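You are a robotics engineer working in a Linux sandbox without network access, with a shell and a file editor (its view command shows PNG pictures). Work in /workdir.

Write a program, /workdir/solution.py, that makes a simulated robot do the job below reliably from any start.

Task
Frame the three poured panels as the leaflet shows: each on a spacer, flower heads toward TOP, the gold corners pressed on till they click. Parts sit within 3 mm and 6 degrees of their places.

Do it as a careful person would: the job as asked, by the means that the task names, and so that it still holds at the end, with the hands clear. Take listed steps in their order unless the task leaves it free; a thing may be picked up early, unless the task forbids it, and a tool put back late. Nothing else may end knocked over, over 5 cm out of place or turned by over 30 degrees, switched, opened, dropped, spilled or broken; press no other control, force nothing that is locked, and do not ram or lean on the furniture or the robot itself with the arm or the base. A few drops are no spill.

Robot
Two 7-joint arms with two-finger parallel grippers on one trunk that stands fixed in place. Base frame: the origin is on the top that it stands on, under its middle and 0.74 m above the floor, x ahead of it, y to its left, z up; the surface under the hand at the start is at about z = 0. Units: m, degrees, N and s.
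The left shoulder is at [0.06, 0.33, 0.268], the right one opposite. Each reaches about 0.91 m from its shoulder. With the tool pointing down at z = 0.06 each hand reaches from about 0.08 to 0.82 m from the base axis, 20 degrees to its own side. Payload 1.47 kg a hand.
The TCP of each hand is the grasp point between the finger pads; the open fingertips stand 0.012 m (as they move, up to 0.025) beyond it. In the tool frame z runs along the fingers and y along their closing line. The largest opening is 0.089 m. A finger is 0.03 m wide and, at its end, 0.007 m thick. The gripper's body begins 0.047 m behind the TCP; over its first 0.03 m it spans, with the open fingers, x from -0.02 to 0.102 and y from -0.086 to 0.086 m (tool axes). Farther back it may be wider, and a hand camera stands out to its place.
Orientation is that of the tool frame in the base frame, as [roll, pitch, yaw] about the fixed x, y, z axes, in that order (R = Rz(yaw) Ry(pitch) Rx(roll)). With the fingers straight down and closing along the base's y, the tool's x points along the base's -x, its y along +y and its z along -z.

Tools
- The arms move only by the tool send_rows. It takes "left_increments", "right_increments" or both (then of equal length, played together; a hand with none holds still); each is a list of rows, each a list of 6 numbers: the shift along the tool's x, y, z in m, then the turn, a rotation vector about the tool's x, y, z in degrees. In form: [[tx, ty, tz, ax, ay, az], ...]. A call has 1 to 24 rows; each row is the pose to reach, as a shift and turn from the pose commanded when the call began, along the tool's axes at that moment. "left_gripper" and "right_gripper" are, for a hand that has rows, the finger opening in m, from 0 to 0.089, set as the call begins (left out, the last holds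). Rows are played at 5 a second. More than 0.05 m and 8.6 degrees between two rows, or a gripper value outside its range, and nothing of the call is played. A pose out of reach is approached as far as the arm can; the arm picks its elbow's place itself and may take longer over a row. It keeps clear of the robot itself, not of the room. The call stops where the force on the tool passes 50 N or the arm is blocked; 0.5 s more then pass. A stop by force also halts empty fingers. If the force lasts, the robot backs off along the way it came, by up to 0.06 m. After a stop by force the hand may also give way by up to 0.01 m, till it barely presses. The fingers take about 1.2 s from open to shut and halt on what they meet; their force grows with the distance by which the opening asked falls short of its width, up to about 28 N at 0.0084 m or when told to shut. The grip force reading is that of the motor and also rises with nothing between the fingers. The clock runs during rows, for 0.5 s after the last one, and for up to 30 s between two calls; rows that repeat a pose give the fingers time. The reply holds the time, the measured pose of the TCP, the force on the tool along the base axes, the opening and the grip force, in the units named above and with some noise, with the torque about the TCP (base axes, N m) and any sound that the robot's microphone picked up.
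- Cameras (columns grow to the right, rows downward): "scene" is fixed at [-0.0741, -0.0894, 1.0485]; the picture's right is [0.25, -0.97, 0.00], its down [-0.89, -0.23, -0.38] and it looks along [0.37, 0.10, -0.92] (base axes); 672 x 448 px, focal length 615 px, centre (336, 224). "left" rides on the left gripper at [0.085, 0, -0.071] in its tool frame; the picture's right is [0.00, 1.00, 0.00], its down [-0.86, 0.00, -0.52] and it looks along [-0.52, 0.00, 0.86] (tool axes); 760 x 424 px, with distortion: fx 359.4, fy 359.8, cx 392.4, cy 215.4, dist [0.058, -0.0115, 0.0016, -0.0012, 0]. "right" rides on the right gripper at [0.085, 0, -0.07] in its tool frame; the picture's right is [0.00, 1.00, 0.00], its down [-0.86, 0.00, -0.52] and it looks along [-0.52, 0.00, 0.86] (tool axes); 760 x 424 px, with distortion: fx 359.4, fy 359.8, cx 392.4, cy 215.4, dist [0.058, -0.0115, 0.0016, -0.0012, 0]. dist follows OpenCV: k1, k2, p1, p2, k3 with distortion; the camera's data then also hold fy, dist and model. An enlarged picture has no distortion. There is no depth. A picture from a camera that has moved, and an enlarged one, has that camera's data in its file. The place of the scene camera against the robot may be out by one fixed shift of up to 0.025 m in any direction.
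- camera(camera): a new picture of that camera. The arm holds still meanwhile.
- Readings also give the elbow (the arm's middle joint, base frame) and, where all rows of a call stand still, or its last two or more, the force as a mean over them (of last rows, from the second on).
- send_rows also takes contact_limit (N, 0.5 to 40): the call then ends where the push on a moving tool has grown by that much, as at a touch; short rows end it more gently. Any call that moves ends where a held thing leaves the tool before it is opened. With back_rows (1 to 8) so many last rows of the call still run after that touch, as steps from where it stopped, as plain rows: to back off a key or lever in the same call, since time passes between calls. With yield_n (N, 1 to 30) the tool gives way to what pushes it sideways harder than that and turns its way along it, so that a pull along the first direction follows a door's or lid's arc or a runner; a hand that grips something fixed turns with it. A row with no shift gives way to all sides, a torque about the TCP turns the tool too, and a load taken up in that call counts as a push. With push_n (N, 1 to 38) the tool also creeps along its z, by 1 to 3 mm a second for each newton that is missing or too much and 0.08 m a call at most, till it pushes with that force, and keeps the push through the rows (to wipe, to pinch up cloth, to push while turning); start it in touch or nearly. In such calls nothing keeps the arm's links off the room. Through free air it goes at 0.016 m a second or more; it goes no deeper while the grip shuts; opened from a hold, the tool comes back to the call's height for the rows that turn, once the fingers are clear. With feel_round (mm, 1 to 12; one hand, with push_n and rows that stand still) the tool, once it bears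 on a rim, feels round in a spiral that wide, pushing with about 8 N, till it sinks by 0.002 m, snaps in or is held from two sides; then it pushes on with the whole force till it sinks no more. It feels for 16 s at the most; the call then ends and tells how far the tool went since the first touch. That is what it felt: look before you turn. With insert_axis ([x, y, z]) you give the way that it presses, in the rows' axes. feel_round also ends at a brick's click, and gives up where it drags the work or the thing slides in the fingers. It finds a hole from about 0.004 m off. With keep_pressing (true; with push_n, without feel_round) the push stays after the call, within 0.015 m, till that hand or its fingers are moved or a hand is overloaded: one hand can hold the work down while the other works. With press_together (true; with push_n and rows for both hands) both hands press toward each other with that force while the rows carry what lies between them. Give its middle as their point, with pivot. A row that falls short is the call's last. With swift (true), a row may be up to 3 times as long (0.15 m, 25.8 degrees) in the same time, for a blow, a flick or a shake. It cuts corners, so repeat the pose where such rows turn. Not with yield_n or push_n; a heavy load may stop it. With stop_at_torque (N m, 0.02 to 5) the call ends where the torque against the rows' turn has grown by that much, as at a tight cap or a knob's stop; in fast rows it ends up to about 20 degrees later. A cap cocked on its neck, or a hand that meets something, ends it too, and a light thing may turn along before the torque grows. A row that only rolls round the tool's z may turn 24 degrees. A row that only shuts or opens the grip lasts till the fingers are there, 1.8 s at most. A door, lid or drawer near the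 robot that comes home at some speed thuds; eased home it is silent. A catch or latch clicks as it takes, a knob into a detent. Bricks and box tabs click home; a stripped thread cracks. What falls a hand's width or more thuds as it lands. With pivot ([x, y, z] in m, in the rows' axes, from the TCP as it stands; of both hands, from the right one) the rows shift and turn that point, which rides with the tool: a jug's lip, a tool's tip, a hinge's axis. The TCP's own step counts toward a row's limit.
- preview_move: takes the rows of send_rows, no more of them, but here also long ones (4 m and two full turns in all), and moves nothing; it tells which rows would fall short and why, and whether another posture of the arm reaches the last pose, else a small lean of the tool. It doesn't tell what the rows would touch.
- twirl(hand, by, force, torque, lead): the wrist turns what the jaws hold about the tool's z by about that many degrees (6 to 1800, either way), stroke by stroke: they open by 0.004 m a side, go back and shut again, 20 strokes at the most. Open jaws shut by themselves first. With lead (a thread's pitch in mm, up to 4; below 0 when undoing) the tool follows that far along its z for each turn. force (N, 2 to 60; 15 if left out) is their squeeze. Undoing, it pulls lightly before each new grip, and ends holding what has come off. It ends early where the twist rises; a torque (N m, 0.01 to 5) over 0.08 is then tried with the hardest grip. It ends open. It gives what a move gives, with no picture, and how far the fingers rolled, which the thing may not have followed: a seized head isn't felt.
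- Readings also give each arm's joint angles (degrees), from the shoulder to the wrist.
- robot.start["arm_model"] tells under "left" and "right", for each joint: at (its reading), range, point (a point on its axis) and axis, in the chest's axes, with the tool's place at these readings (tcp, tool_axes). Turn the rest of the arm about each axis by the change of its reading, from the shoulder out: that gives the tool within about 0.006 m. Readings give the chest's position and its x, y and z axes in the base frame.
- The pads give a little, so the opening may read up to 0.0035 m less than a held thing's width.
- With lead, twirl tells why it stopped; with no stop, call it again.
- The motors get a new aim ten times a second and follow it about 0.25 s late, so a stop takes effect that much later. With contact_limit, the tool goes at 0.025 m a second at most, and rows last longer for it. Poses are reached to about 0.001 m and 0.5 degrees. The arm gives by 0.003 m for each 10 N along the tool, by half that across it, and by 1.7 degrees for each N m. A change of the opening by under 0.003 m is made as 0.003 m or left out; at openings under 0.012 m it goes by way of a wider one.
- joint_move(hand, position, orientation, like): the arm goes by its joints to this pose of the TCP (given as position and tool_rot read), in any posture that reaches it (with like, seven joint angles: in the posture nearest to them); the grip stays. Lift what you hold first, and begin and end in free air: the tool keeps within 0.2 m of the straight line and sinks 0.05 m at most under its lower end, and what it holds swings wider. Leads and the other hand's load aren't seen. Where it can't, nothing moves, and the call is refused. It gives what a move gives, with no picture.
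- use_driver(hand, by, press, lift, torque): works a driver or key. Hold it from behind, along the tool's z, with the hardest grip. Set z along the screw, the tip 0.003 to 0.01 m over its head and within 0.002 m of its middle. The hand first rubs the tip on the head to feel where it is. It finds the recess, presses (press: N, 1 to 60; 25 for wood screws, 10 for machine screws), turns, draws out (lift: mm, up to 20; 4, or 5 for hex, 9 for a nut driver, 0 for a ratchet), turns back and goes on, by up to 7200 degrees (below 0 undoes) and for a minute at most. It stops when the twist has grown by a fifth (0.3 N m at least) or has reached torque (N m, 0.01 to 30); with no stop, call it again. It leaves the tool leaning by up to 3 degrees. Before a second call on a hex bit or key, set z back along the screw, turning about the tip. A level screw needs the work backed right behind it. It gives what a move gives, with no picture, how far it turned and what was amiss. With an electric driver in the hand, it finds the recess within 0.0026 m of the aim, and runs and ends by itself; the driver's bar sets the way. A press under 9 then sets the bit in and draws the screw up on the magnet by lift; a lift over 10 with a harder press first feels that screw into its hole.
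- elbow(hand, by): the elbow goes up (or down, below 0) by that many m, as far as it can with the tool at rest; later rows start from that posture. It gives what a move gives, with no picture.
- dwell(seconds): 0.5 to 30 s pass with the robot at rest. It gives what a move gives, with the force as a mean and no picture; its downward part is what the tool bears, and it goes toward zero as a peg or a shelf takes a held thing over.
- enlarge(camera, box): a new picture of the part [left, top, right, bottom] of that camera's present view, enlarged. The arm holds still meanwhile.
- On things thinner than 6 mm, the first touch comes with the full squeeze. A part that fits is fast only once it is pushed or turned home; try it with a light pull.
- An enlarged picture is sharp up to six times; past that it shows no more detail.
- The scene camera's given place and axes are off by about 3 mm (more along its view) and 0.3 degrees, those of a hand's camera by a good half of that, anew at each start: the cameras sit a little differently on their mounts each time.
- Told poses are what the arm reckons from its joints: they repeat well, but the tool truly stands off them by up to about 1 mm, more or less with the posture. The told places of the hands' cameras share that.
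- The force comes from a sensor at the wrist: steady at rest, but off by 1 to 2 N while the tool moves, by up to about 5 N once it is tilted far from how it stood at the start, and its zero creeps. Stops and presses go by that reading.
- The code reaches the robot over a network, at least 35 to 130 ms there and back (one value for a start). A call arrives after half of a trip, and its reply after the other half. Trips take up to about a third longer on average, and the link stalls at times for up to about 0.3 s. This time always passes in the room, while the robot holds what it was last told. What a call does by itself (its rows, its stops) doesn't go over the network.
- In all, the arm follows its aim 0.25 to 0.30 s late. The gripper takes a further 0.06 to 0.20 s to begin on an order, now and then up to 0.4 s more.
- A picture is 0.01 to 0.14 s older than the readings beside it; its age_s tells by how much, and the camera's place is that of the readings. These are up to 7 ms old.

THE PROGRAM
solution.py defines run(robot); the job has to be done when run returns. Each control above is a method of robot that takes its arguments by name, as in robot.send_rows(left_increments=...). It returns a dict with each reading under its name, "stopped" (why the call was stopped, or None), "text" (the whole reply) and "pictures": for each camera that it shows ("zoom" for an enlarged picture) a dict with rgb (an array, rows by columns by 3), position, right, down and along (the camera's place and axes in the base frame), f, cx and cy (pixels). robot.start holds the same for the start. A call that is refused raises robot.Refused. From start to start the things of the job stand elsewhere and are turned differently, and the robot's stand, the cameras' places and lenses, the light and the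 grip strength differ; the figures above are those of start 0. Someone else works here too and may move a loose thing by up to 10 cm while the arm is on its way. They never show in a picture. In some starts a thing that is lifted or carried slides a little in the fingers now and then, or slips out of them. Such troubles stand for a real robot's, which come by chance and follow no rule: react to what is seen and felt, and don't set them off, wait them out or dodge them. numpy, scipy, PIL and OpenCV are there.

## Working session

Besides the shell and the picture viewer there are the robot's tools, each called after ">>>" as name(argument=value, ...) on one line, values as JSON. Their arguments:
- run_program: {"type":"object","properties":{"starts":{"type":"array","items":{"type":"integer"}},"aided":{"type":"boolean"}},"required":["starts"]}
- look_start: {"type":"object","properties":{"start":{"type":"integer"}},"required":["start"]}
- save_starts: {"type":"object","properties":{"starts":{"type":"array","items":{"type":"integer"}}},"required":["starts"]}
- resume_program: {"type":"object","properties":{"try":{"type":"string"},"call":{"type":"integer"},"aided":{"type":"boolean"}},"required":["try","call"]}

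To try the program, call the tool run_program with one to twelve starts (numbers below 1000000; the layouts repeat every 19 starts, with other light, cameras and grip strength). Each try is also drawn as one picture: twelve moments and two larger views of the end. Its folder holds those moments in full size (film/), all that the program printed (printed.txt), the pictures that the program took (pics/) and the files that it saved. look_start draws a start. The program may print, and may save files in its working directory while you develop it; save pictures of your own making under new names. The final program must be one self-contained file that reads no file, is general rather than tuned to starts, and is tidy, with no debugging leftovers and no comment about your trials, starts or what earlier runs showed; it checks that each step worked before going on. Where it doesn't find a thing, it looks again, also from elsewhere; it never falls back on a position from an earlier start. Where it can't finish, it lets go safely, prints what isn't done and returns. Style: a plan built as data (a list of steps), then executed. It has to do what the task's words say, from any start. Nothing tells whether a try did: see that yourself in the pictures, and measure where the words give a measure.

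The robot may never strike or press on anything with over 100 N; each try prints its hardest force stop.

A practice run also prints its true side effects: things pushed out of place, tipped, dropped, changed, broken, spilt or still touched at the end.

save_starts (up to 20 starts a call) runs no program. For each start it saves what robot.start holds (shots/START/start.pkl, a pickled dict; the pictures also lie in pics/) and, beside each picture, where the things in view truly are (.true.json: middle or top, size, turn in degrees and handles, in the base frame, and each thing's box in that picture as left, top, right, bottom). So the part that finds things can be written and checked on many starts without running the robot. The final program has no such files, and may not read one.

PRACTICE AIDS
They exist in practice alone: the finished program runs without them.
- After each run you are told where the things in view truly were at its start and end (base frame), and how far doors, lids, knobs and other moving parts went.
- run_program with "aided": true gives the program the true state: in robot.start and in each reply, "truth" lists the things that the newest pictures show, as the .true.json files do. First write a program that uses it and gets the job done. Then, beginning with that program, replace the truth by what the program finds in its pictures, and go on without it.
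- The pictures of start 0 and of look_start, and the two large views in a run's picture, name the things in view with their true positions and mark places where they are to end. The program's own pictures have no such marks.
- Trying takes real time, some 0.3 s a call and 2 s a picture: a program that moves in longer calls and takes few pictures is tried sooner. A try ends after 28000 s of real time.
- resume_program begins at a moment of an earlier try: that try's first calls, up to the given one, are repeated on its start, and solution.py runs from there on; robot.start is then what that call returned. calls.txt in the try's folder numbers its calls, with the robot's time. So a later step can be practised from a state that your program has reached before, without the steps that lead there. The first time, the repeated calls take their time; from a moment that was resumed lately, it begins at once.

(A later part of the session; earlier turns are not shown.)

View /workdir/view/m0.png

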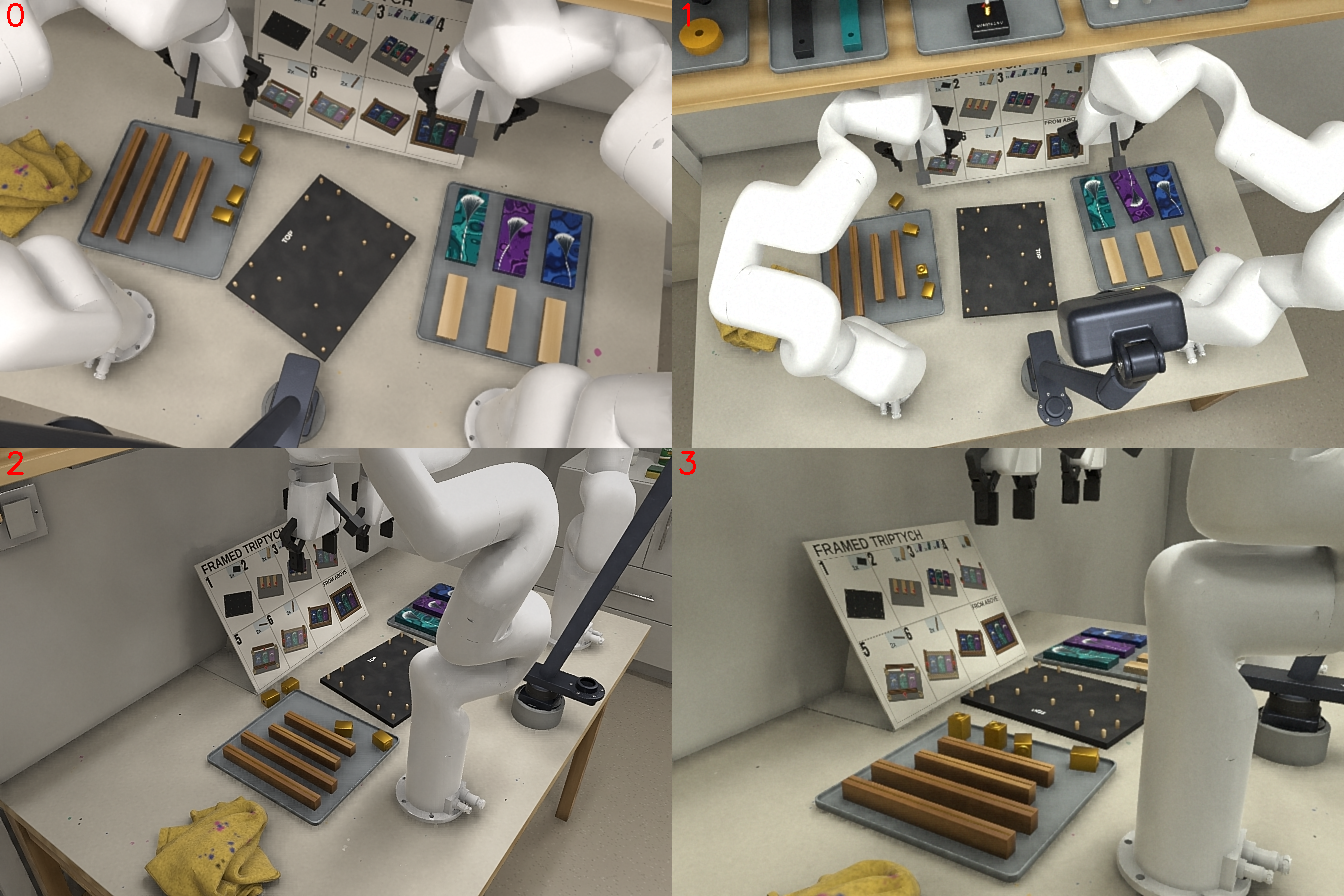

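View /workdir/view/m1.png

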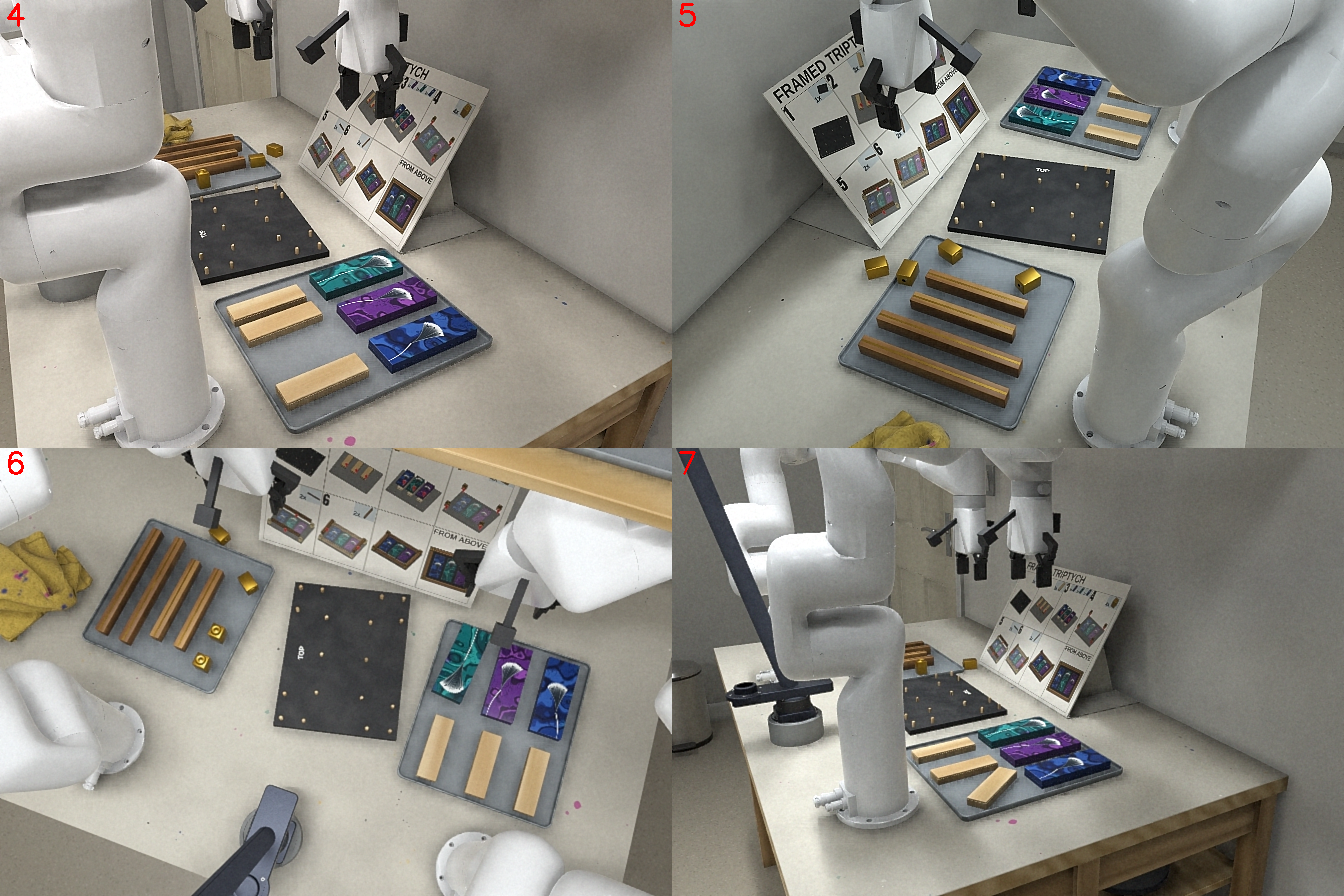

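View /workdir/view/m2.png

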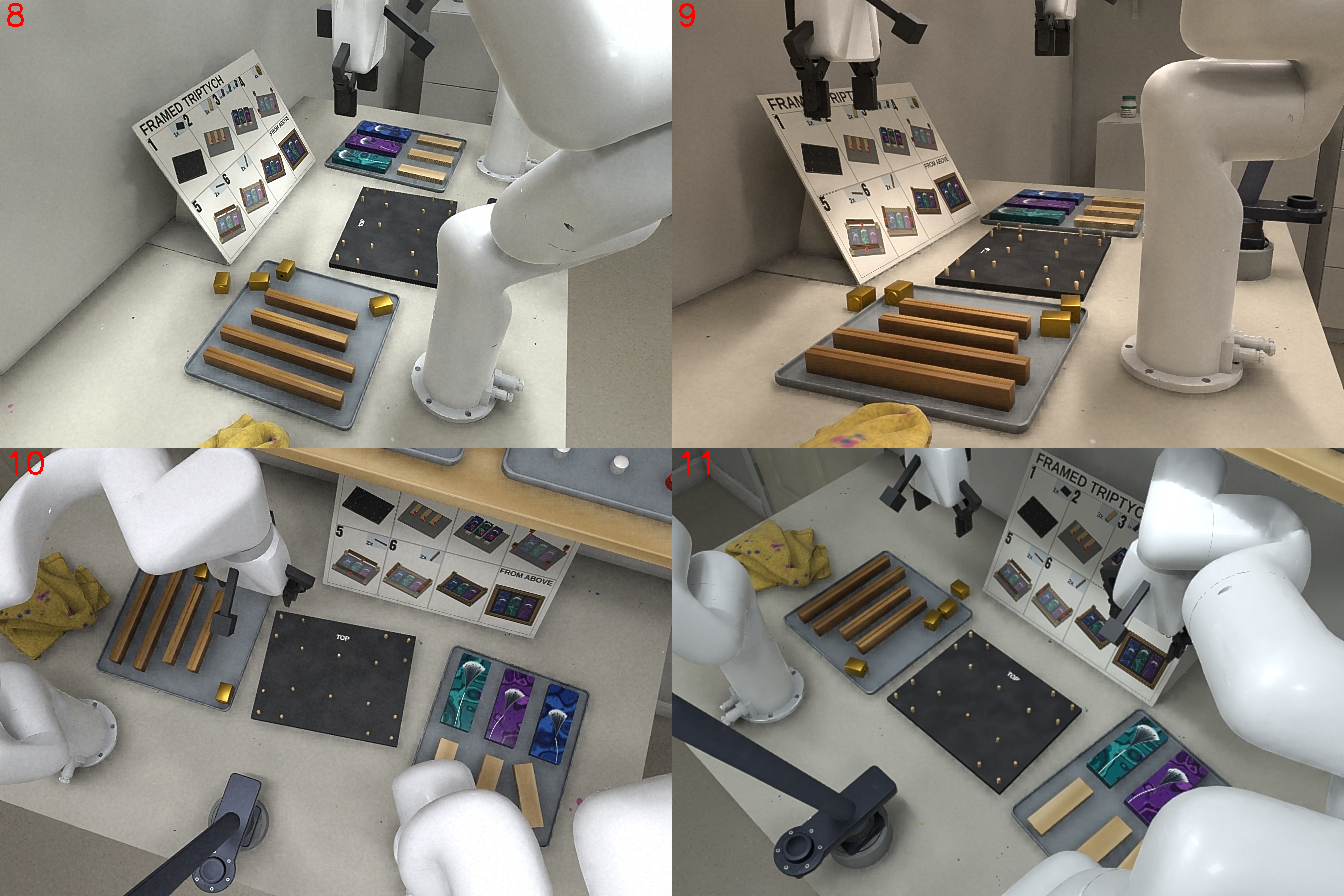

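View /workdir/view/m3.png

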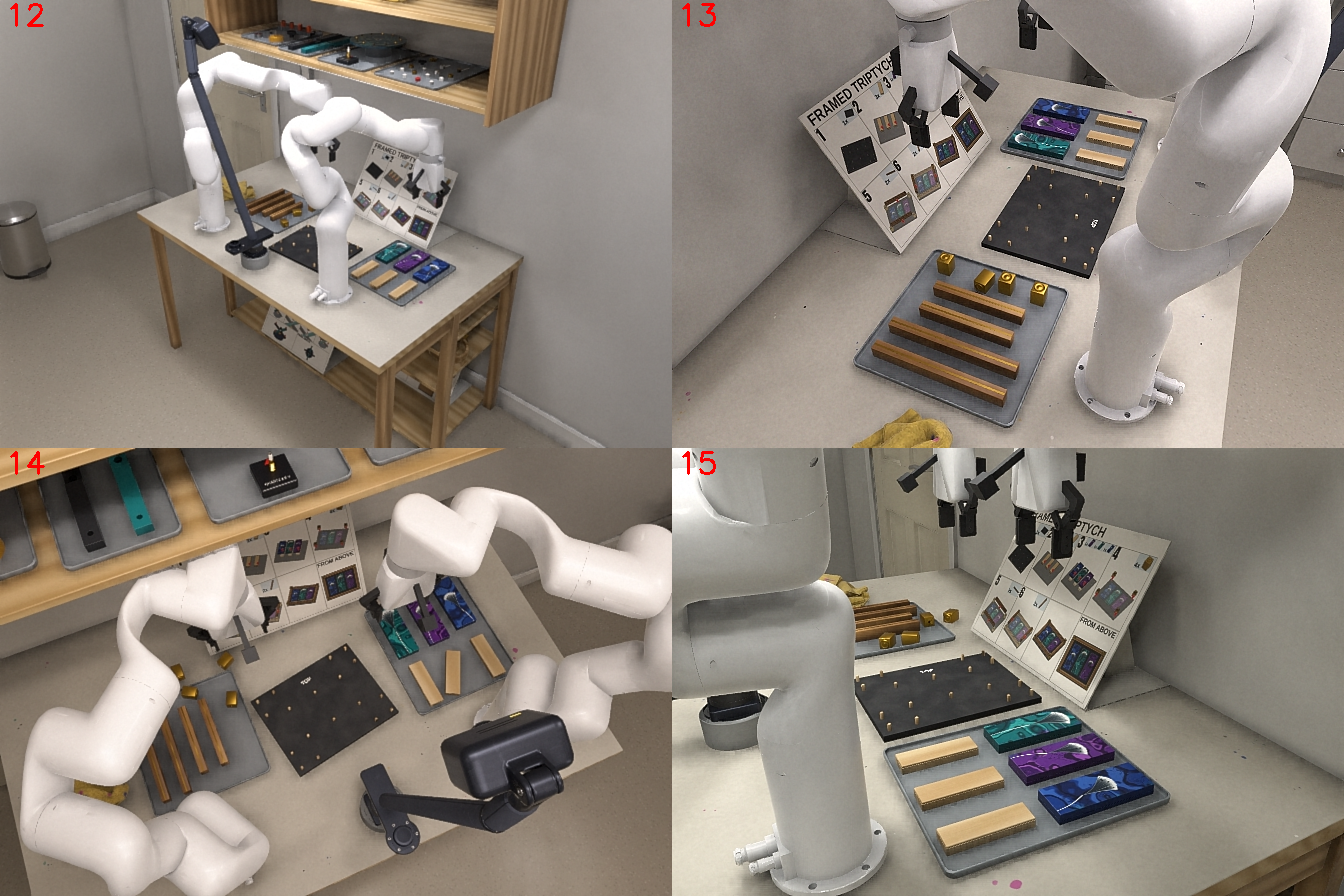

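View /workdir/view/m4.png

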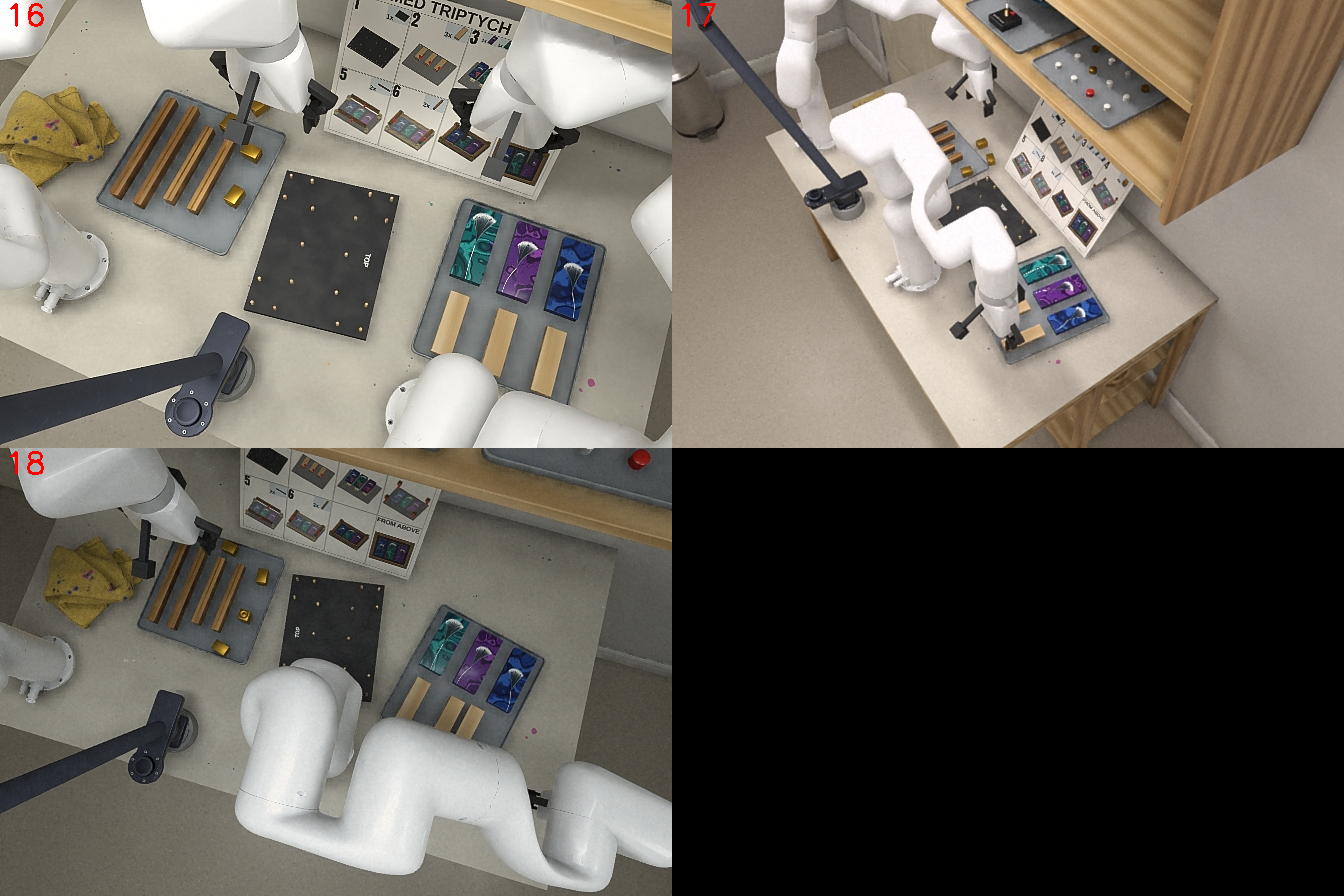

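```bash
cd /workdir; python3 -c "
import json
for s in range(19):
    T={}
    for c in ['scene','left','right']:
        for t in json.load(open(f'/workdir/shots/{s}/pics/000_{c}.true.json'))['things']:
            T[(t['name'],tuple(t['centre']))]=t
    o=[]
    for k in sorted(T):
        t=T[k]; c=t['centre']
        o.append('%s(%d,%d,%d;%d%s)'%(t['name'][:3]+('T' if 'tray' in t['name'] else ''),c[0]*1000,c[1]*1000,c[2]*1000,t['yaw'],'/%d'%t['tilt'] if t['tilt'] else ''))
    print(s,' '.join(o))
"
```

```text
0 bac(256,23,12;-22) blu(388,-382,12;-90) cor(293,219,16;-93/90) cor(336,208,16;166/90) cor(424,211,16;162/90) cor(466,230,12;-179/90) lon(312,377,16;-180) lon(312,425,16;-180) mouT(312,325,6;-90) pur(387,-297,12;-90) sho(312,281,16;-180) sho(312,329,16;-180) spa(234,-297,11;-90) spa(234,-212,11;-90) spa(235,-382,11;-90) tea(387,-212,12;-90)
1 bac(288,33,12;175) blu(387,-381,12;-90) cor(235,220,16;-16/90) cor(282,228,21;-90) cor(393,242,16;68/90) cor(478,269,12;-42/90) lon(312,377,16;-180) lon(312,425,16;-180) pur(393,-299,12;101) sho(312,281,16;-180) sho(312,329,16;-180) spa(233,-212,11;-90) spa(234,-382,11;-90) spa(234,-297,11;-90) tea(386,-211,12;-90) tri(600,-9,133;-91)
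2 bac(298,65,12;-99) blu(359,-329,12;-91) cor(201,274,16;159/90) cor(281,292,16;-156/90) cor(460,244,12;87/90) cor(466,302,12;-103/90) lon(312,427,16;180) lon(312,475,16;180) mouT(312,375,6;-90) panT(292,-242,6;-91) pur(360,-244,12;-91) sho(312,331,16;-180) sho(312,379,16;180) tea(362,-159,12;-91) tri(598,92,133;-90)
3 bac(332,-2,12;-9) blu(387,-384,12;-93) cor(220,193,16;-170/90) cor(305,200,16;115/90) cor(347,201,21;-91) cor(407,199,21;-91) lon(321,350,16;179) lon(322,398,16;179) panT(324,-296,6;-93) pur(392,-300,12;-93) sho(319,254,16;179) sho(320,302,16;179) spa(238,-267,11;-94) spa(244,-206,11;-93) tea(397,-215,12;-93) tri(599,15,133;-90)
4 bac(293,18,12;83) blu(387,-381,12;-90) cor(282,228,21;-90) cor(422,274,16;-3/90) cor(485,319,12;108/90) lon(312,377,16;-180) lon(312,425,16;-180) panT(319,-296,6;-90) pur(387,-296,12;-90) sho(312,281,16;-180) sho(312,329,16;-180) spa(234,-381,11;-90) spa(234,-211,11;-90) spa(235,-259,11;91) tea(387,-211,12;-90) tri(593,22,133;-92)
5 bac(305,-16,12;-170) blu(372,-425,12;-91) cor(247,178,16;-125/90) cor(387,168,16;155/90) cor(429,234,16;-81/90) cor(483,241,12;-139/90) lon(312,327,16;-180) lon(312,375,16;-180) pur(374,-340,12;-91) sho(312,231,16;-180) sho(312,279,16;-180) spa(219,-422,11;-91) spa(221,-337,11;-91) spa(223,-252,11;-91) tea(376,-255,12;-91) tri(592,-15,133;-92)
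6 bac(332,-8,12;13) blu(385,-380,12;-90) cor(236,224,21;-94) cor(296,220,21;-94) cor(408,207,16;-130/90) cor(484,297,12;18/90) lon(336,367,16;176) lon(339,415,16;176) panT(317,-295,6;-90) pur(385,-295,12;-90) sho(330,271,16;176) sho(333,319,16;176) spa(232,-380,11;-90) spa(232,-295,11;-90) spa(232,-210,11;-90) tea(393,-209,12;83)
7 bac(299,32,12;-90) blu(375,-382,12;-88) cor(342,228,21;-90) cor(471,217,12;166/90) lon(312,377,16;-180) lon(312,425,16;-180) mouT(312,325,6;-90) panT(304,-298,6;-88) pur(372,-297,12;-88) sho(312,281,16;-180) sho(312,329,16;-180) spa(217,-216,11;-88) spa(219,-301,11;-88) spa(234,-377,11;-54) tea(370,-212,12;-88) tri(599,26,133;-90)
8 bac(232,13,12;-85) blu(383,-394,12;-93) cor(203,232,16;42/90) cor(392,210,16;-89/90) cor(423,254,16;25/90) cor(486,278,12;111/90) lon(312,377,16;180) lon(312,425,16;180) panT(319,-306,6;-93) pur(387,-309,12;-93) sho(312,281,16;180) sho(312,329,16;180) spa(231,-387,11;-93) spa(234,-302,11;-93) spa(238,-217,11;-93) tea(391,-224,12;-93)
9 bac(307,67,12;-88) blu(385,-330,12;-90) cor(197,263,16;-80/90) cor(203,311,16;17/90) cor(423,287,16;88/90) cor(465,311,12;90/90) lon(312,427,16;-180) lon(312,475,16;-180) mouT(312,375,6;-90) pur(385,-245,12;-90) sho(312,331,16;180) sho(312,379,16;180) spa(232,-330,11;-90) spa(232,-245,11;-90) spa(232,-160,11;-90) tea(385,-160,12;-90)
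10 bac(304,-76,12;-83) blu(343,-487,12;-92) cor(209,107,16;175/90) cor(425,235,16;15/90) cor(477,171,12;44/90) cor(486,100,12;-100/90) lon(312,277,16;-180) lon(312,325,16;-180) mouT(312,225,6;-90) pur(347,-402,12;-92) sho(312,181,16;-180) sho(312,229,16;-180) spa(194,-395,11;-92) spa(197,-310,11;-92) spa(203,-471,11;114) tea(350,-317,12;-92)
11 bac(303,27,12;-89) blu(375,-386,12;-97) cor(199,251,16;110/90) cor(373,232,16;22/90) cor(413,232,16;178/90) cor(469,255,12;89/90) lon(312,377,16;-180) lon(312,425,16;-180) mouT(312,325,6;-90) pur(386,-302,12;-97) sho(312,281,16;-180) sho(312,329,16;-180) spa(234,-282,11;-97) spa(237,-340,11;-92) spa(245,-198,11;-97) tea(397,-217,12;-97)
12 bac(206,-94,12;-86) blu(376,-492,12;-90) cor(242,117,16;75/90) cor(332,142,16;-25/90) cor(402,128,21;-90) cor(481,242,12;-12/90) lon(312,277,16;-180) lon(312,325,16;-180) panT(309,-407,6;-90) pur(377,-407,12;-90) sho(312,181,16;-180) sho(312,229,16;-180) spa(223,-491,11;-90) spa(224,-406,11;-90) spa(224,-321,11;-90) tea(377,-322,12;-90)
13 bac(263,8,12;90) blu(385,-380,12;-90) cor(222,228,21;-90) cor(282,228,21;-90) cor(322,234,16;82/90) cor(402,228,21;-90) lon(312,377,16;-180) lon(312,425,16;-180) pur(385,-295,12;-90) sho(312,281,16;-180) sho(312,329,16;-180) spa(232,-380,11;-90) spa(232,-295,11;-90) spa(232,-210,11;-90) tea(385,-210,12;-90) tri(599,15,133;-90)
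14 bac(269,23,12;-79) blu(396,-382,12;-88) cor(370,215,16;-15/90) cor(425,300,16;-121/90) cor(471,196,12;-61/90) cor(487,310,12;178/90) lon(312,377,16;-180) lon(312,425,16;-180) pur(383,-301,12;-88) sho(312,281,16;-180) sho(312,329,16;-180) spa(226,-292,11;62) spa(227,-220,11;-88) spa(232,-390,11;-88) tea(380,-216,12;-88) tri(599,15,133;-90)
15 bac(323,-26,12;-1) blu(382,-390,12;-93) cor(304,221,16;-131/90) cor(351,213,16;-25/90) cor(423,304,16;86/90) cor(485,311,12;-143/90) lon(312,377,16;-180) lon(312,425,16;-180) pur(386,-305,12;-93) sho(312,281,16;-180) sho(312,329,16;-180) spa(229,-383,11;-93) spa(233,-298,11;-93) spa(237,-213,11;-93) tea(390,-220,12;-93) tri(594,16,133;-89)
16 bac(257,-68,12;-171) blu(378,-483,12;-88) cor(287,123,16;165/90) cor(380,135,16;-94/90) cor(420,200,16;160/90) cor(481,168,12;-28/90) lon(312,277,16;-180) lon(312,325,16;-180) pur(376,-398,12;-88) sho(312,181,16;-180) sho(312,229,16;-180) spa(220,-318,11;-88) spa(223,-402,11;-88) spa(225,-487,11;-88) tea(373,-313,12;-88) tri(589,-173,133;-88)
17 bac(308,-272,12;-92) blu(334,-690,12;-99) cor(370,-90,16;-7/90) cor(464,-85,12;-40/90) cor(480,-8,12;174/90) lon(312,77,16;180) lon(312,125,16;180) mouT(312,25,6;-90) pur(348,-606,12;-99) sho(312,-19,16;180) sho(312,29,16;180) spa(183,-666,11;-99) spa(197,-582,11;-99) spa(210,-498,11;-99) tea(362,-522,12;-99) tri(576,-346,133;-91)
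18 bac(299,-271,12;9) blu(317,-688,12;-103) cor(202,-41,16;74/90) cor(286,-72,21;-93) cor(389,-79,16;-179/90) cor(434,15,16;80/90) lon(324,75,16;177) lon(327,123,16;177) mouT(322,23,6;-93) pur(336,-605,12;-103) sho(319,-21,16;177) sho(322,27,16;177) spa(181,-616,11;-103) spa(188,-570,11;-103) spa(207,-487,11;-103) tea(356,-522,12;-103)
```

```bash
cd /workdir; mkdir -p dev; cat > dev/base.py <<'EOF'
import numpy as np, cv2, pickle, time
from scipy.spatial.transform import Rotation as Rot, Slerp
np.set_printoptions(precision=4, suppress=True, linewidth=160)
def rpy(r): return Rot.from_euler('xyz', r, degrees=True).as_matrix()
def Rz(a): return Rot.from_euler('z', a, degrees=True).as_matrix()
def Ry(a): return Rot.from_euler('y', a, degrees=True).as_matrix()
def Rx(a): return Rot.from_euler('x', a, degrees=True).as_matrix()
DOWN=np.diag([-1.,1,-1])
class Arm:
    def __init__(s, robot, h):
        s.r, s.h = robot, h
        s.last = robot.start
        s.p=np.array(robot.start[h+'_position']); s.R=rpy(robot.start[h+'_tool_rot'])
    def go(s,p,R=None,grip=None,step=0.04,ang=8,hold=0,**kw):
        p=np.array(p,float); R=s.R if R is None else R
        rv=Rot.from_matrix(s.R.T@R).as_rotvec(degrees=True)
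        n=max(1,int(np.ceil(max(np.linalg.norm(p-s.p)/step,np.linalg.norm(rv)/ang))))
        poses=[(s.p+(p-s.p)*k/n, s.R@Rot.from_rotvec(rv*k/n,degrees=True).as_matrix()) for k in range(1,n+1)]
        poses+= [poses[-1]]*hold
        while poses:
            ch,poses=poses[:24],poses[24:]
            rows=[[float(x) for x in np.r_[s.R.T@(q-s.p),Rot.from_matrix(s.R.T@Q).as_rotvec(degrees=True)]] for q,Q in ch]
            a={s.h+'_increments':rows}
            if grip is not None: a[s.h+'_gripper']=grip
            s.last=s.r.send_rows(**a,**kw)
            s.p,s.R=ch[-1]
            if s.last['stopped']:
                print('STOP',s.last['stopped'])
                s.p=np.array(s.last[s.h+'_position']); s.R=rpy(s.last[s.h+'_tool_rot']); break
        return s.last
EOF
cat dev/base.py > solution.py; cat >> solution.py <<'EOF'
def run(robot):
    print([k for k in dir(robot) if not k.startswith('_')])
    print(robot.start.get('truth'))
    L=Arm(robot,'left'); R=Arm(robot,'right')
    r=L.go([0.3,0.35,0.3],DOWN); print(r['text']); print(r.keys(), r['pictures'].keys())
    r=R.go([0.3,-0.35,0.3],DOWN); print(r['text'])
    r=robot.camera(camera='scene'); print(r['text'])
    r=robot.enlarge(camera='scene',box=[120,40,320,280]); print(r['text']); print({k:(v if k!='rgb' else v.shape) for k,v in r['pictures']['zoom'].items()})
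    r=R.go([0.33,0.0,0.27],Ry(-20)@DOWN); print(r['text'])
    r=robot.camera(camera='right')
    for b in ([150,0,400,170],[380,0,630,170],[150,150,400,320],[380,150,630,320]):
        r=robot.enlarge(camera='right',box=b); print(r['text'])
    r=R.go([0.33,0.0,0.22],Ry(31)@DOWN); print(r['text'])
    r=robot.camera(camera='right')
    r=R.go([0.2,0.0,0.22],Ry(31)@DOWN); print(r['text'])
    r=robot.camera(camera='right')
EOF
```

```text
(no output)
```

>>> run_program(starts=[8], aided=true)

```text
start 8: the program ran to its end; ended at 12 s after 14 calls; force stops 0; side effects: none; picture: runs/003_start8/film.png
truly, at the start (base frame, m): backing board middle [0.232, 0.013, 0.012], turned -85.0 degrees; spacer block middle [0.238, -0.217, 0.011], turned -93.0 degrees; blue canvas panel middle [0.383, -0.394, 0.012], turned -93.0 degrees; spacer block middle [0.234, -0.302, 0.011], turned -93.0 degrees; teal canvas panel middle [0.391, -0.224, 0.012], turned -93.0 degrees; spacer block middle [0.231, -0.387, 0.011], turned -93.0 degrees; purple canvas panel middle [0.387, -0.309, 0.012], turned -93.0 degrees; long moulding middle [0.312, 0.425, 0.016], turned 180.0 degrees; long moulding middle [0.312, 0.377, 0.016], turned 180.0 degrees; short moulding middle [0.312, 0.329, 0.016], turned 180.0 degrees; short moulding middle [0.312, 0.281, 0.016], turned 180.0 degrees; corner block middle [0.203, 0.232, 0.016], turned 42.0 degrees; corner block middle [0.392, 0.21, 0.016], turned -89.0 degrees; corner block middle [0.423, 0.254, 0.016], turned 25.0 degrees; corner block middle [0.486, 0.278, 0.012], turned 111.0 degrees; panel tray middle [0.319, -0.306, 0.006], turned -93.0 degrees
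truly, at the end (base frame, m): backing board middle [0.232, 0.013, 0.012], turned -85.0 degrees; spacer block middle [0.238, -0.217, 0.011], turned -93.0 degrees; blue canvas panel middle [0.383, -0.394, 0.012], turned -93.0 degrees; spacer block middle [0.234, -0.302, 0.011], turned -93.0 degrees; teal canvas panel middle [0.391, -0.224, 0.012], turned -93.0 degrees; spacer block middle [0.231, -0.387, 0.011], turned -93.0 degrees; purple canvas panel middle [0.387, -0.309, 0.012], turned -93.0 degrees; long moulding middle [0.312, 0.425, 0.016], turned 180.0 degrees; long moulding middle [0.312, 0.377, 0.016], turned 180.0 degrees; short moulding middle [0.312, 0.329, 0.016], turned 180.0 degrees; short moulding middle [0.312, 0.281, 0.016], turned 180.0 degrees; corner block middle [0.203, 0.232, 0.016], turned 42.0 degrees; corner block middle [0.392, 0.21, 0.016], turned -89.0 degrees; corner block middle [0.423, 0.254, 0.016], turned 25.0 degrees; corner block middle [0.486, 0.278, 0.012], turned 111.0 degrees; moulding tray middle [0.312, 0.325, 0.006], turned -90.0 degrees
5, 'age_s': 0.095, 'rgb': (448, 672, 3)}
t: 7.7
left_position: [0.3, 0.3499, 0.2997]
left_tool_rot: [180.0, 0.0, 180.0]
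left_ft_force: [0.0, -0.3, 0.2]
left_torque: [0.05, -0.01, -0.01]
left_grip_width: 0.0889
left_grasp_force: 0.0
left_joint angles: [38.9, -56.6, -26.7, 142.5, -22.1, 91.1, -157.1]
left_elbow: [-0.096, 0.486, 0.468]
right_position: [0.3304, -0.0006, 0.2702]
right_tool_rot: [-179.8, 19.9, -179.9]
right_ft_force: [0.1, -0.6, 0.4]
right_torque: [0.08, 0.01, 0.02]
right_grip_width: 0.0889
right_grasp_force: 0.0
right_joint angles: [45.7, -18.2, 11.5, 132.3, -15.9, 55.7, -115.3]
right_elbow: [0.0231, -0.3531, 0.562]
right joints allow a turn about the tool's z of: [340.0, -60.0]
chest position: [0.0001, -0.0, 0.268]
chest axes: [[1.0, 0.0, 0.0], [0.0, 1.0, 0.0], [0.0, 0.0, 1.0]]
2.52 times; it has an f, cx and cy of its own
2.52 times; it has an f, cx and cy of its own
2.49 times; it has an f, cx and cy of its own
2.49 times; it has an f, cx and cy of its own
t: 10.7
left_position: [0.3, 0.3499, 0.2997]
left_tool_rot: [179.9, 0.0, 180.0]
left_ft_force: [-0.1, -0.1, 0.1]
left_torque: [0.02, -0.01, -0.01]
left_grip_width: 0.0889
left_grasp_force: 0.1
left_joint angles: [38.9, -56.6, -26.7, 142.4, -22.1, 91.1, -157.1]
left_elbow: [-0.096, 0.486, 0.468]
right_position: [0.3294, 0.0, 0.2202]
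right_tool_rot: [179.9, -31.0, -179.8]
right_ft_force: [0.3, 0.0, -0.1]
right_torque: [0.0, 0.04, -0.01]
right_grip_width: 0.0889
right_grasp_force: 0.1
right_joint angles: [40.9, 10.6, -1.1, 105.8, 19.4, 88.5, -145.3]
right_elbow: [0.1401, -0.2621, 0.546]
right joints allow a turn about the tool's z of: [320.0, -30.0]
chest position: [0.0001, -0.0, 0.268]
chest axes: [[1.0, 0.0, 0.0], [0.0, 1.0, 0.0], [0.0, 0.0, 1.0]]
t: 12.1
left_position: [0.3, 0.3499, 0.2997]
left_tool_rot: [180.0, 0.0, 180.0]
left_ft_force: [0.0, -0.2, 0.1]
left_torque: [0.03, 0.0, 0.0]
left_grip_width: 0.0889
left_grasp_force: 0.1
left_joint angles: [38.9, -56.6, -26.7, 142.4, -22.1, 91.1, -157.1]
left_elbow: [-0.096, 0.486, 0.468]
right_position: [0.1995, -0.0004, 0.2202]
right_tool_rot: [179.9, -30.9, -179.8]
right_ft_force: [-0.1, 0.3, -0.3]
right_torque: [-0.03, 0.01, 0.02]
right_grip_width: 0.0889
right_grasp_force: 0.0
right_joint angles: [46.1, -6.7, 5.5, 126.8, 24.6, 81.2, -137.2]
right_elbow: [0.0691, -0.3142, 0.565]
right joints allow a turn about the tool's z of: [310.0, -40.0]
chest position: [0.0001, -0.0, 0.268]
chest axes: [[1.0, 0.0, 0.0], [0.0, 1.0, 0.0], [0.0, 0.0, 1.0]]
```

```bash
cd /workdir; ls -R runs/003_start8; cat runs/003_start8/calls.txt; head -40 runs/003_start8/printed.txt | cut -c1-400; cat runs/003_start8/pics/*zoom*.json
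```

```text
runs/003_start8:
calls.txt
film
film.png
pics
printed.txt
solution.py

runs/003_start8/film:
00_0s.png
01_0s.png
02_5s.png
03_5s.png
04_5s.png
05_5s.png
06_11s.png
07_11s.png
08_11s.png
09_11s.png
10_12s.png
11_12s.png

runs/003_start8/pics:
000_left.json
000_left.png
000_right.json
000_right.png
000_scene.json
000_scene.png
003_scene.json
003_scene.png
004_zoom.json
004_zoom.png
006_right.json
006_right.png
007_zoom.json
007_zoom.png
008_zoom.json
008_zoom.png
009_zoom.json
009_zoom.png
010_zoom.json
010_zoom.png
013_right.json
013_right.png
015_right.json
015_right.png
1 2.0 s send_rows
2 4.5 s send_rows
3 4.5 s camera
4 4.6 s enlarge
5 7.7 s send_rows
6 7.8 s camera
7 7.8 s enlarge
8 7.9 s enlarge
9 7.9 s enlarge
10 8.0 s enlarge
11 10.7 s send_rows
12 10.7 s camera
13 12.1 s send_rows
14 12.1 s camera
['Refused', 'start']
[{'name': 'backing board', 'centre': [0.232, 0.013, 0.012], 'size': [0.274, 0.216, 0.023], 'yaw': -85.0, 'tilt': 0, 'foot_top_z': [0.0, 0.023]}, {'name': 'spacer block', 'centre': [0.238, -0.217, 0.011], 'size': [0.034, 0.112, 0.014], 'yaw': -93.0, 'tilt': 0, 'foot_top_z': [0.004, 0.018]}, {'name': 'blue canvas panel', 'centre': [0.383, -0.394, 0.012], 'size': [0.055, 0.14, 0.016], 'yaw': -93.0, '
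t: 2.0
left_position: [0.2998, 0.3504, 0.2995]
left_tool_rot: [-179.9, 0.0, 180.0]
left_ft_force: [0.1, -0.3, 0.0]
left_torque: [0.04, 0.02, 0.0]
left_grip_width: 0.0889
left_grasp_force: 0.1
left_joint angles: [38.9, -56.7, -26.8, 142.5, -22.1, 91.1, -157.1]
left_elbow: [-0.096, 0.486, 0.468]
right_position: [0.3651, -0.1419, 0.3265]
right_tool_rot: [180.0, 0.0, -180.0]
right_ft_force: [0.1, 0.1, -0.1]
right_torque: [-0.01, 0.02, 0.0]
right_grip_width: 0.0889
right_grasp_force: 0.1
right_joint angles: [46.3, -24.1, -11.8, 123.6, -4.8, 80.1, -143.6]
right_elbow: [0.0181, -0.39, 0.5569]
left joints allow a turn about the tool's z of: [90.0, -360.0]
chest position: [0.0001, -0.0, 0.268]
chest axes: [[1.0, 0.0001, 0.0], [-0.0001, 1.0, 0.0], [0.0, 0.0, 1.0]]
dict_keys(['stopped', 'text', 't', 'left_position', 'left_tool_rot', 'left_ft_force', 'left_torque', 'left_grip_width', 'left_grasp_force', 'left_joint angles', 'left_elbow', 'right_position', 'right_tool_rot', 'right_ft_force', 'right_torque', 'right_grip_width', 'right_grasp_force', 'right_joint angles', 'right_elbow', "left joints allow a turn about the tool's z of", 'chest position', 'chest ax
t: 4.5
left_position: [0.3, 0.35, 0.2997]
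left_tool_rot: [179.9, 0.0, 180.0]
left_ft_force: [0.0, -0.3, 0.1]
left_torque: [0.04, 0.0, -0.01]
left_grip_width: 0.0889
left_grasp_force: 0.0
left_joint angles: [38.9, -56.6, -26.7, 142.4, -22.1, 91.1, -157.1]
left_elbow: [-0.096, 0.486, 0.468]
right_position: [0.3003, -0.35, 0.3009]
right_tool_rot: [180.0, 0.0, -180.0]
right_ft_force: [-0.1, 0.2, -0.2]
right_torque: [-0.03, -0.01, -0.01]
right_grip_width: 0.0889
right_grasp_force: 0.0
right_joint angles: [34.0, -54.6, -24.2, 142.5, -19.5, 89.7, -160.4]
right_elbow: [-0.1032, -0.4661, 0.4771]
{"position": [0.065, 0.7955, 0.6439], "right": [-0.9324, -0.3615, 0.0], "down": [-0.2192, 0.5654, -0.7951], "along": [0.2874, -0.7414, -0.6064], "f": 919.9, "cx": 552.5, "cy": 343.5, "age_s": 0.095}{"position": [0.2263, -0.0003, 0.3078], "right": [-0.001, 1.0, -0.0043], "down": [0.6295, 0.0039, 0.7769], "along": [0.7769, -0.002, -0.6295], "f": 905.7, "cx": 668.1, "cy": 533.6, "age_s": 0.087}{"position": [0.2263, -0.0003, 0.3078], "right": [-0.0009, 1.0, -0.0043], "down": [0.6295, 0.0039, 0.7769], "along": [0.7769, -0.002, -0.6295], "f": 906.6, "cx": 101.8, "cy": 534.1, "age_s": 0.071}{"position": [0.2262, -0.0003, 0.3078], "right": [-0.0009, 1.0, -0.0043], "down": [0.6295, 0.0039, 0.7769], "along": [0.7769, -0.002, -0.6295], "f": 895.7, "cx": 664.9, "cy": 162.5, "age_s": 0.087}{"position": [0.2262, -0.0003, 0.3078], "right": [-0.001, 1.0, -0.0043], "down": [0.6295, 0.004, 0.7769], "along": [0.7769, -0.002, -0.6295], "f": 895.7, "cx": 105.1, "cy": 162.5, "age_s": 0.071}
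```

View /workdir/runs/003_start8/film.png

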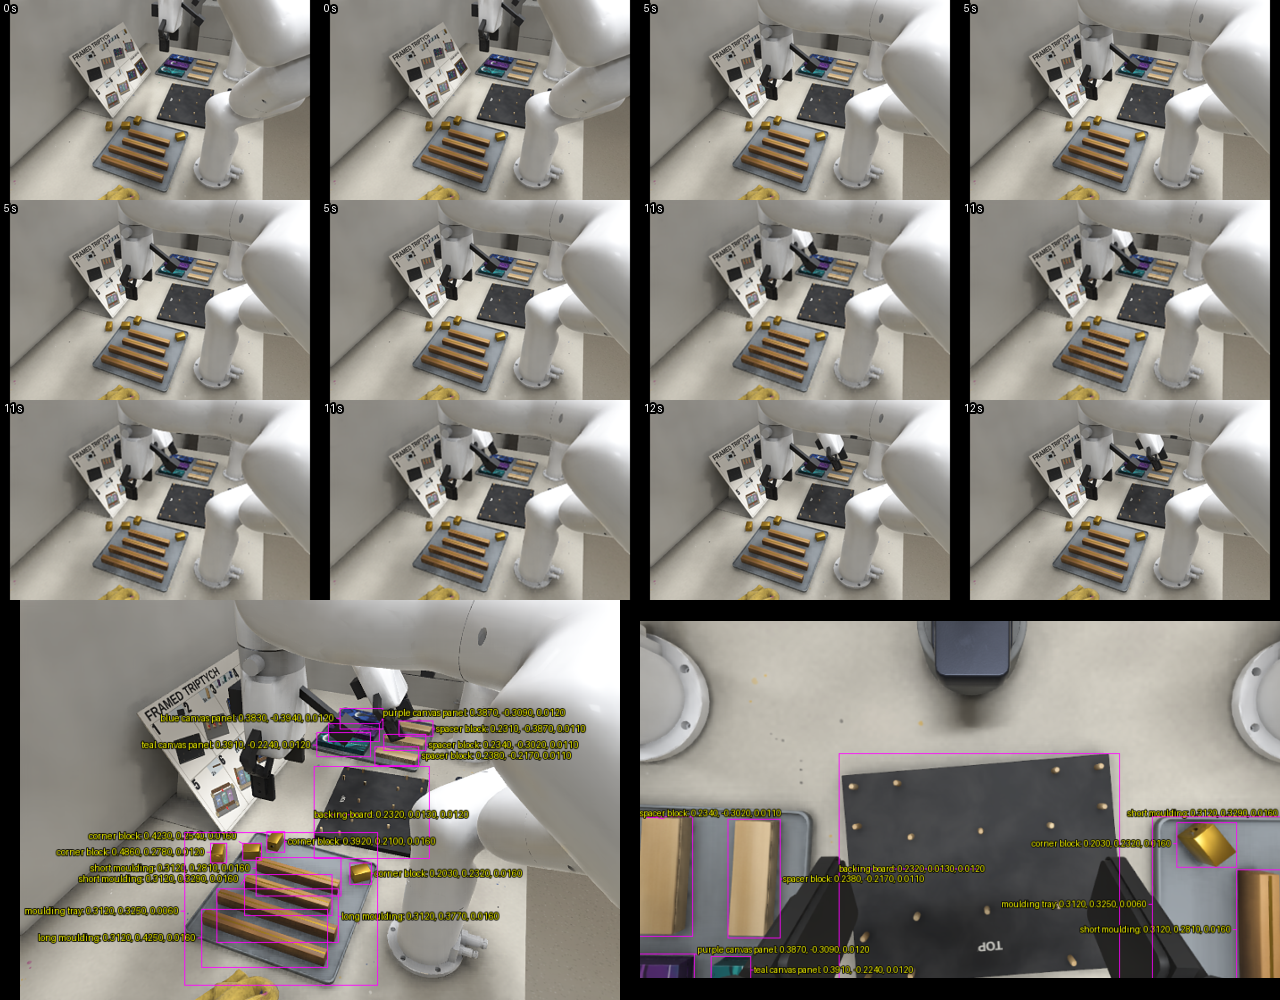

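```bash
cd /workdir; python3 -c "
import cv2,numpy as np
P='runs/003_start8/pics/'
a=[cv2.imread(P+n+'.png') for n in ['007_zoom','008_zoom','009_zoom','010_zoom']]
print([x.shape for x in a])
m=np.vstack([np.hstack(a[:2]),np.hstack(a[2:])])
cv2.imwrite('view/a.png',m[::-1,::-1])
cv2.imwrite('view/b.png',np.vstack([cv2.imread(P+'006_right.png'),cv2.imread(P+'013_right.png')]))
"
```

```text
[(422, 760, 3), (422, 760, 3), (422, 760, 3), (422, 760, 3)]
```

View /workdir/view/a.png

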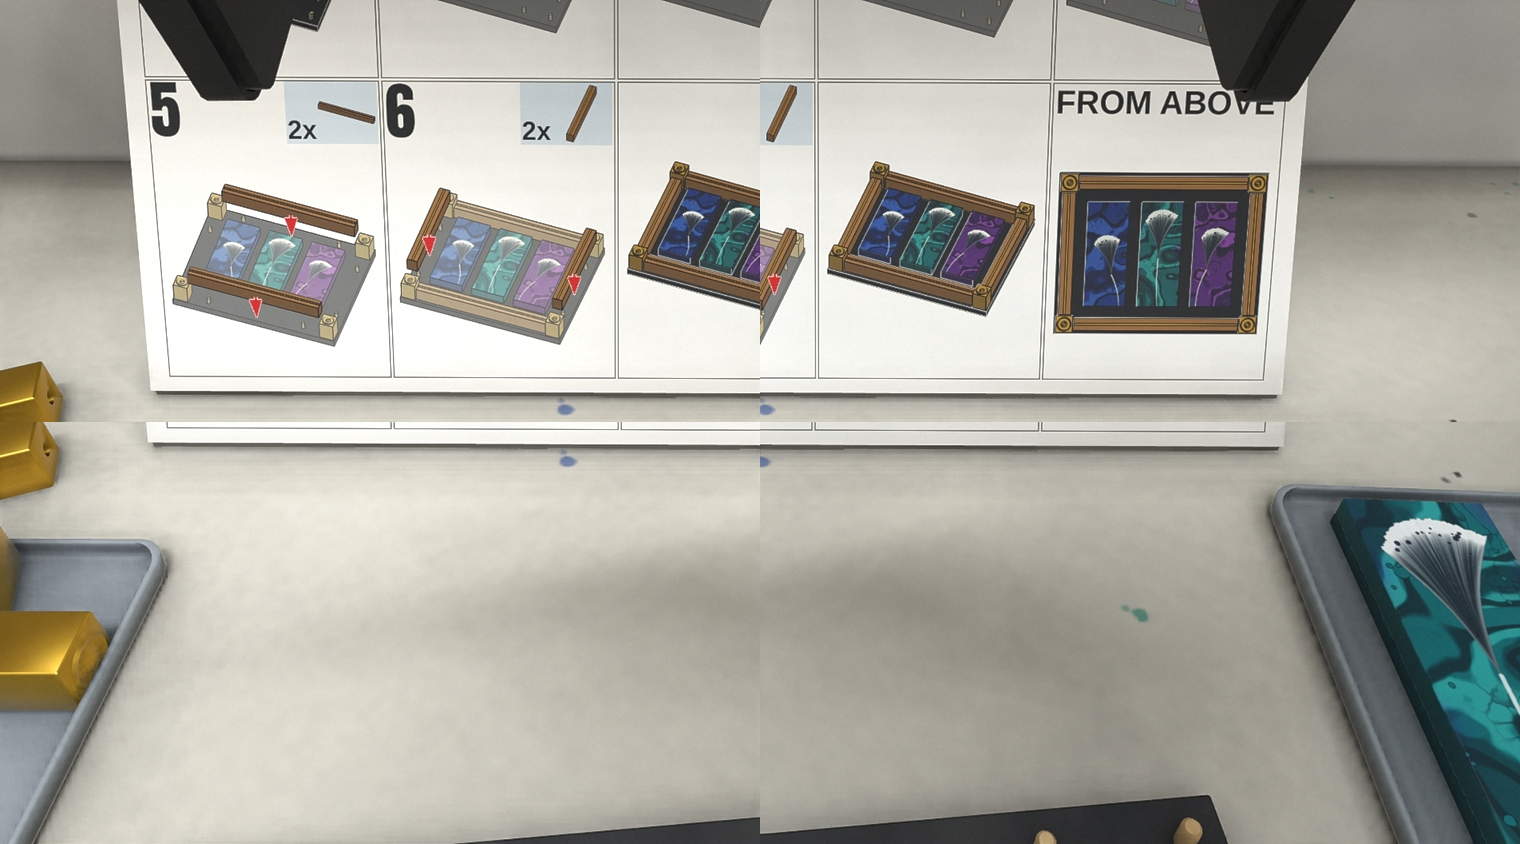

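View /workdir/view/b.png

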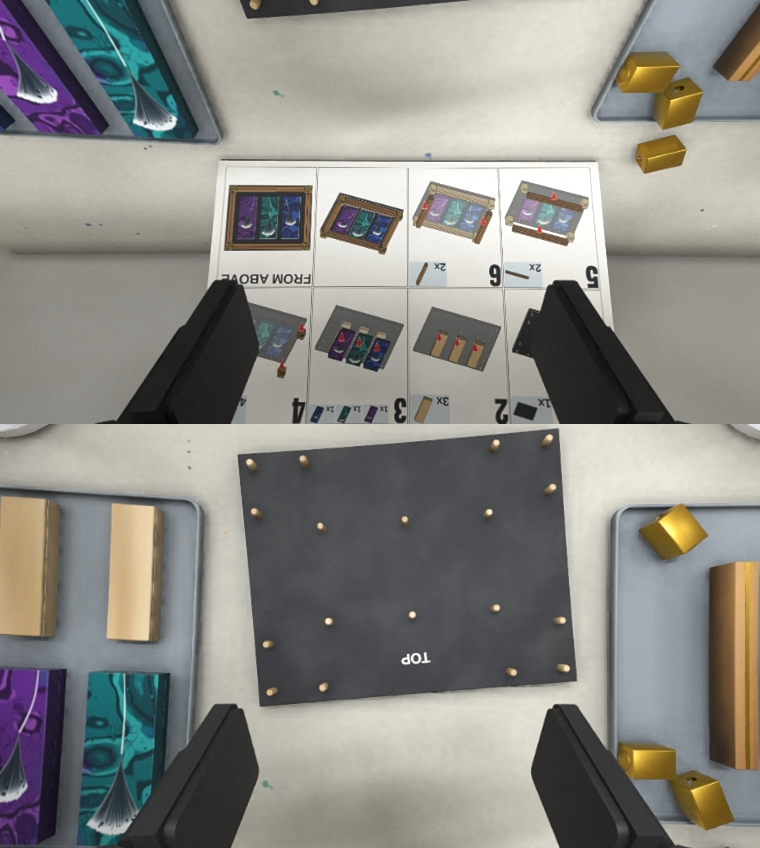

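```bash
cd /workdir; cat dev/base.py > solution.py; cat >> solution.py <<'EOF'
def proj(pic,P):
    d=np.array(P)-pic['position']; z=d@pic['along']
    return pic['cx']+pic['f']*(d@pic['right'])/z, pic['cy']+pic['f']*(d@pic['down'])/z
def zoom(robot,h,pic,P,w):
    u,v=proj(pic,P); hh=w*424/760
    b=[int(u-w/2),int(v-hh/2),int(u+w/2),int(v+hh/2)]
    b=[max(0,b[0]),max(0,b[1]),min(760,b[2]),min(424,b[3])]
    return robot.enlarge(camera=h,box=b)
def run(robot):
    L=Arm(robot,'left'); R=Arm(robot,'right')
    r=L.go([0.3,0.35,0.3],DOWN)
    r=R.go([0.36,0.0,0.33],Ry(-38)@DOWN); print(r['text'])
    pic=robot.camera(camera='right')['pictures']['right']
    for y in (0.15,0.05,-0.05,-0.15):
        zoom(robot,'right',pic,[0.625,y+0.015,0.17],150)
    r=R.go([0.2,-0.3,0.2],Ry(0)@DOWN)
    r=R.go([0.2,-0.3,0.08],Ry(0)@DOWN)
    pic=robot.camera(camera='right')['pictures']['right']
    r=R.go([0.3,-0.3,0.08],Ry(0)@DOWN)
    pic=robot.camera(camera='right')['pictures']['right']
    r=R.go([0.3,-0.3,0.25],Ry(0)@DOWN)
    r=L.go([0.43,0.25,0.1],DOWN)
    pic=robot.camera(camera='left')['pictures']['left']
    for P in ([0.392,0.21,0.016],[0.423,0.254,0.016],[0.486,0.278,0.012]):
        zoom(robot,'left',pic,P,200)
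    r=L.go([0.23,0.33,0.1],DOWN)
    pic=robot.camera(camera='left')['pictures']['left']
    zoom(robot,'left',pic,[0.23,0.3,0.016],250)
    r=L.go([0.23,0.1,0.1],DOWN)
    pic=robot.camera(camera='left')['pictures']['left']
    zoom(robot,'left',pic,[0.2,0.12,0.016],250)
EOF
python3 -c "
import pickle,numpy as np,cv2,json
out=[]
for s in range(19):
    d=pickle.load(open(f'shots/{s}/start.pkl','rb'))
    a=[cv2.resize(d['pictures'][c]['rgb'][::-1,::-1,::-1],None,fx=.5,fy=.5,interpolation=cv2.INTER_AREA) for c in ('left','right')]
    im=np.hstack(a); cv2.putText(im,str(s),(5,25),0,1,(0,0,255),2); out.append(im)
out.append(out[0]*0)
for k in range(2):
    cv2.imwrite(f'view/h{k}.png',np.vstack([np.hstack(out[10*k+2*i:10*k+2*i+2]) for i in range(5)]))
"
```

```text
(no output)
```

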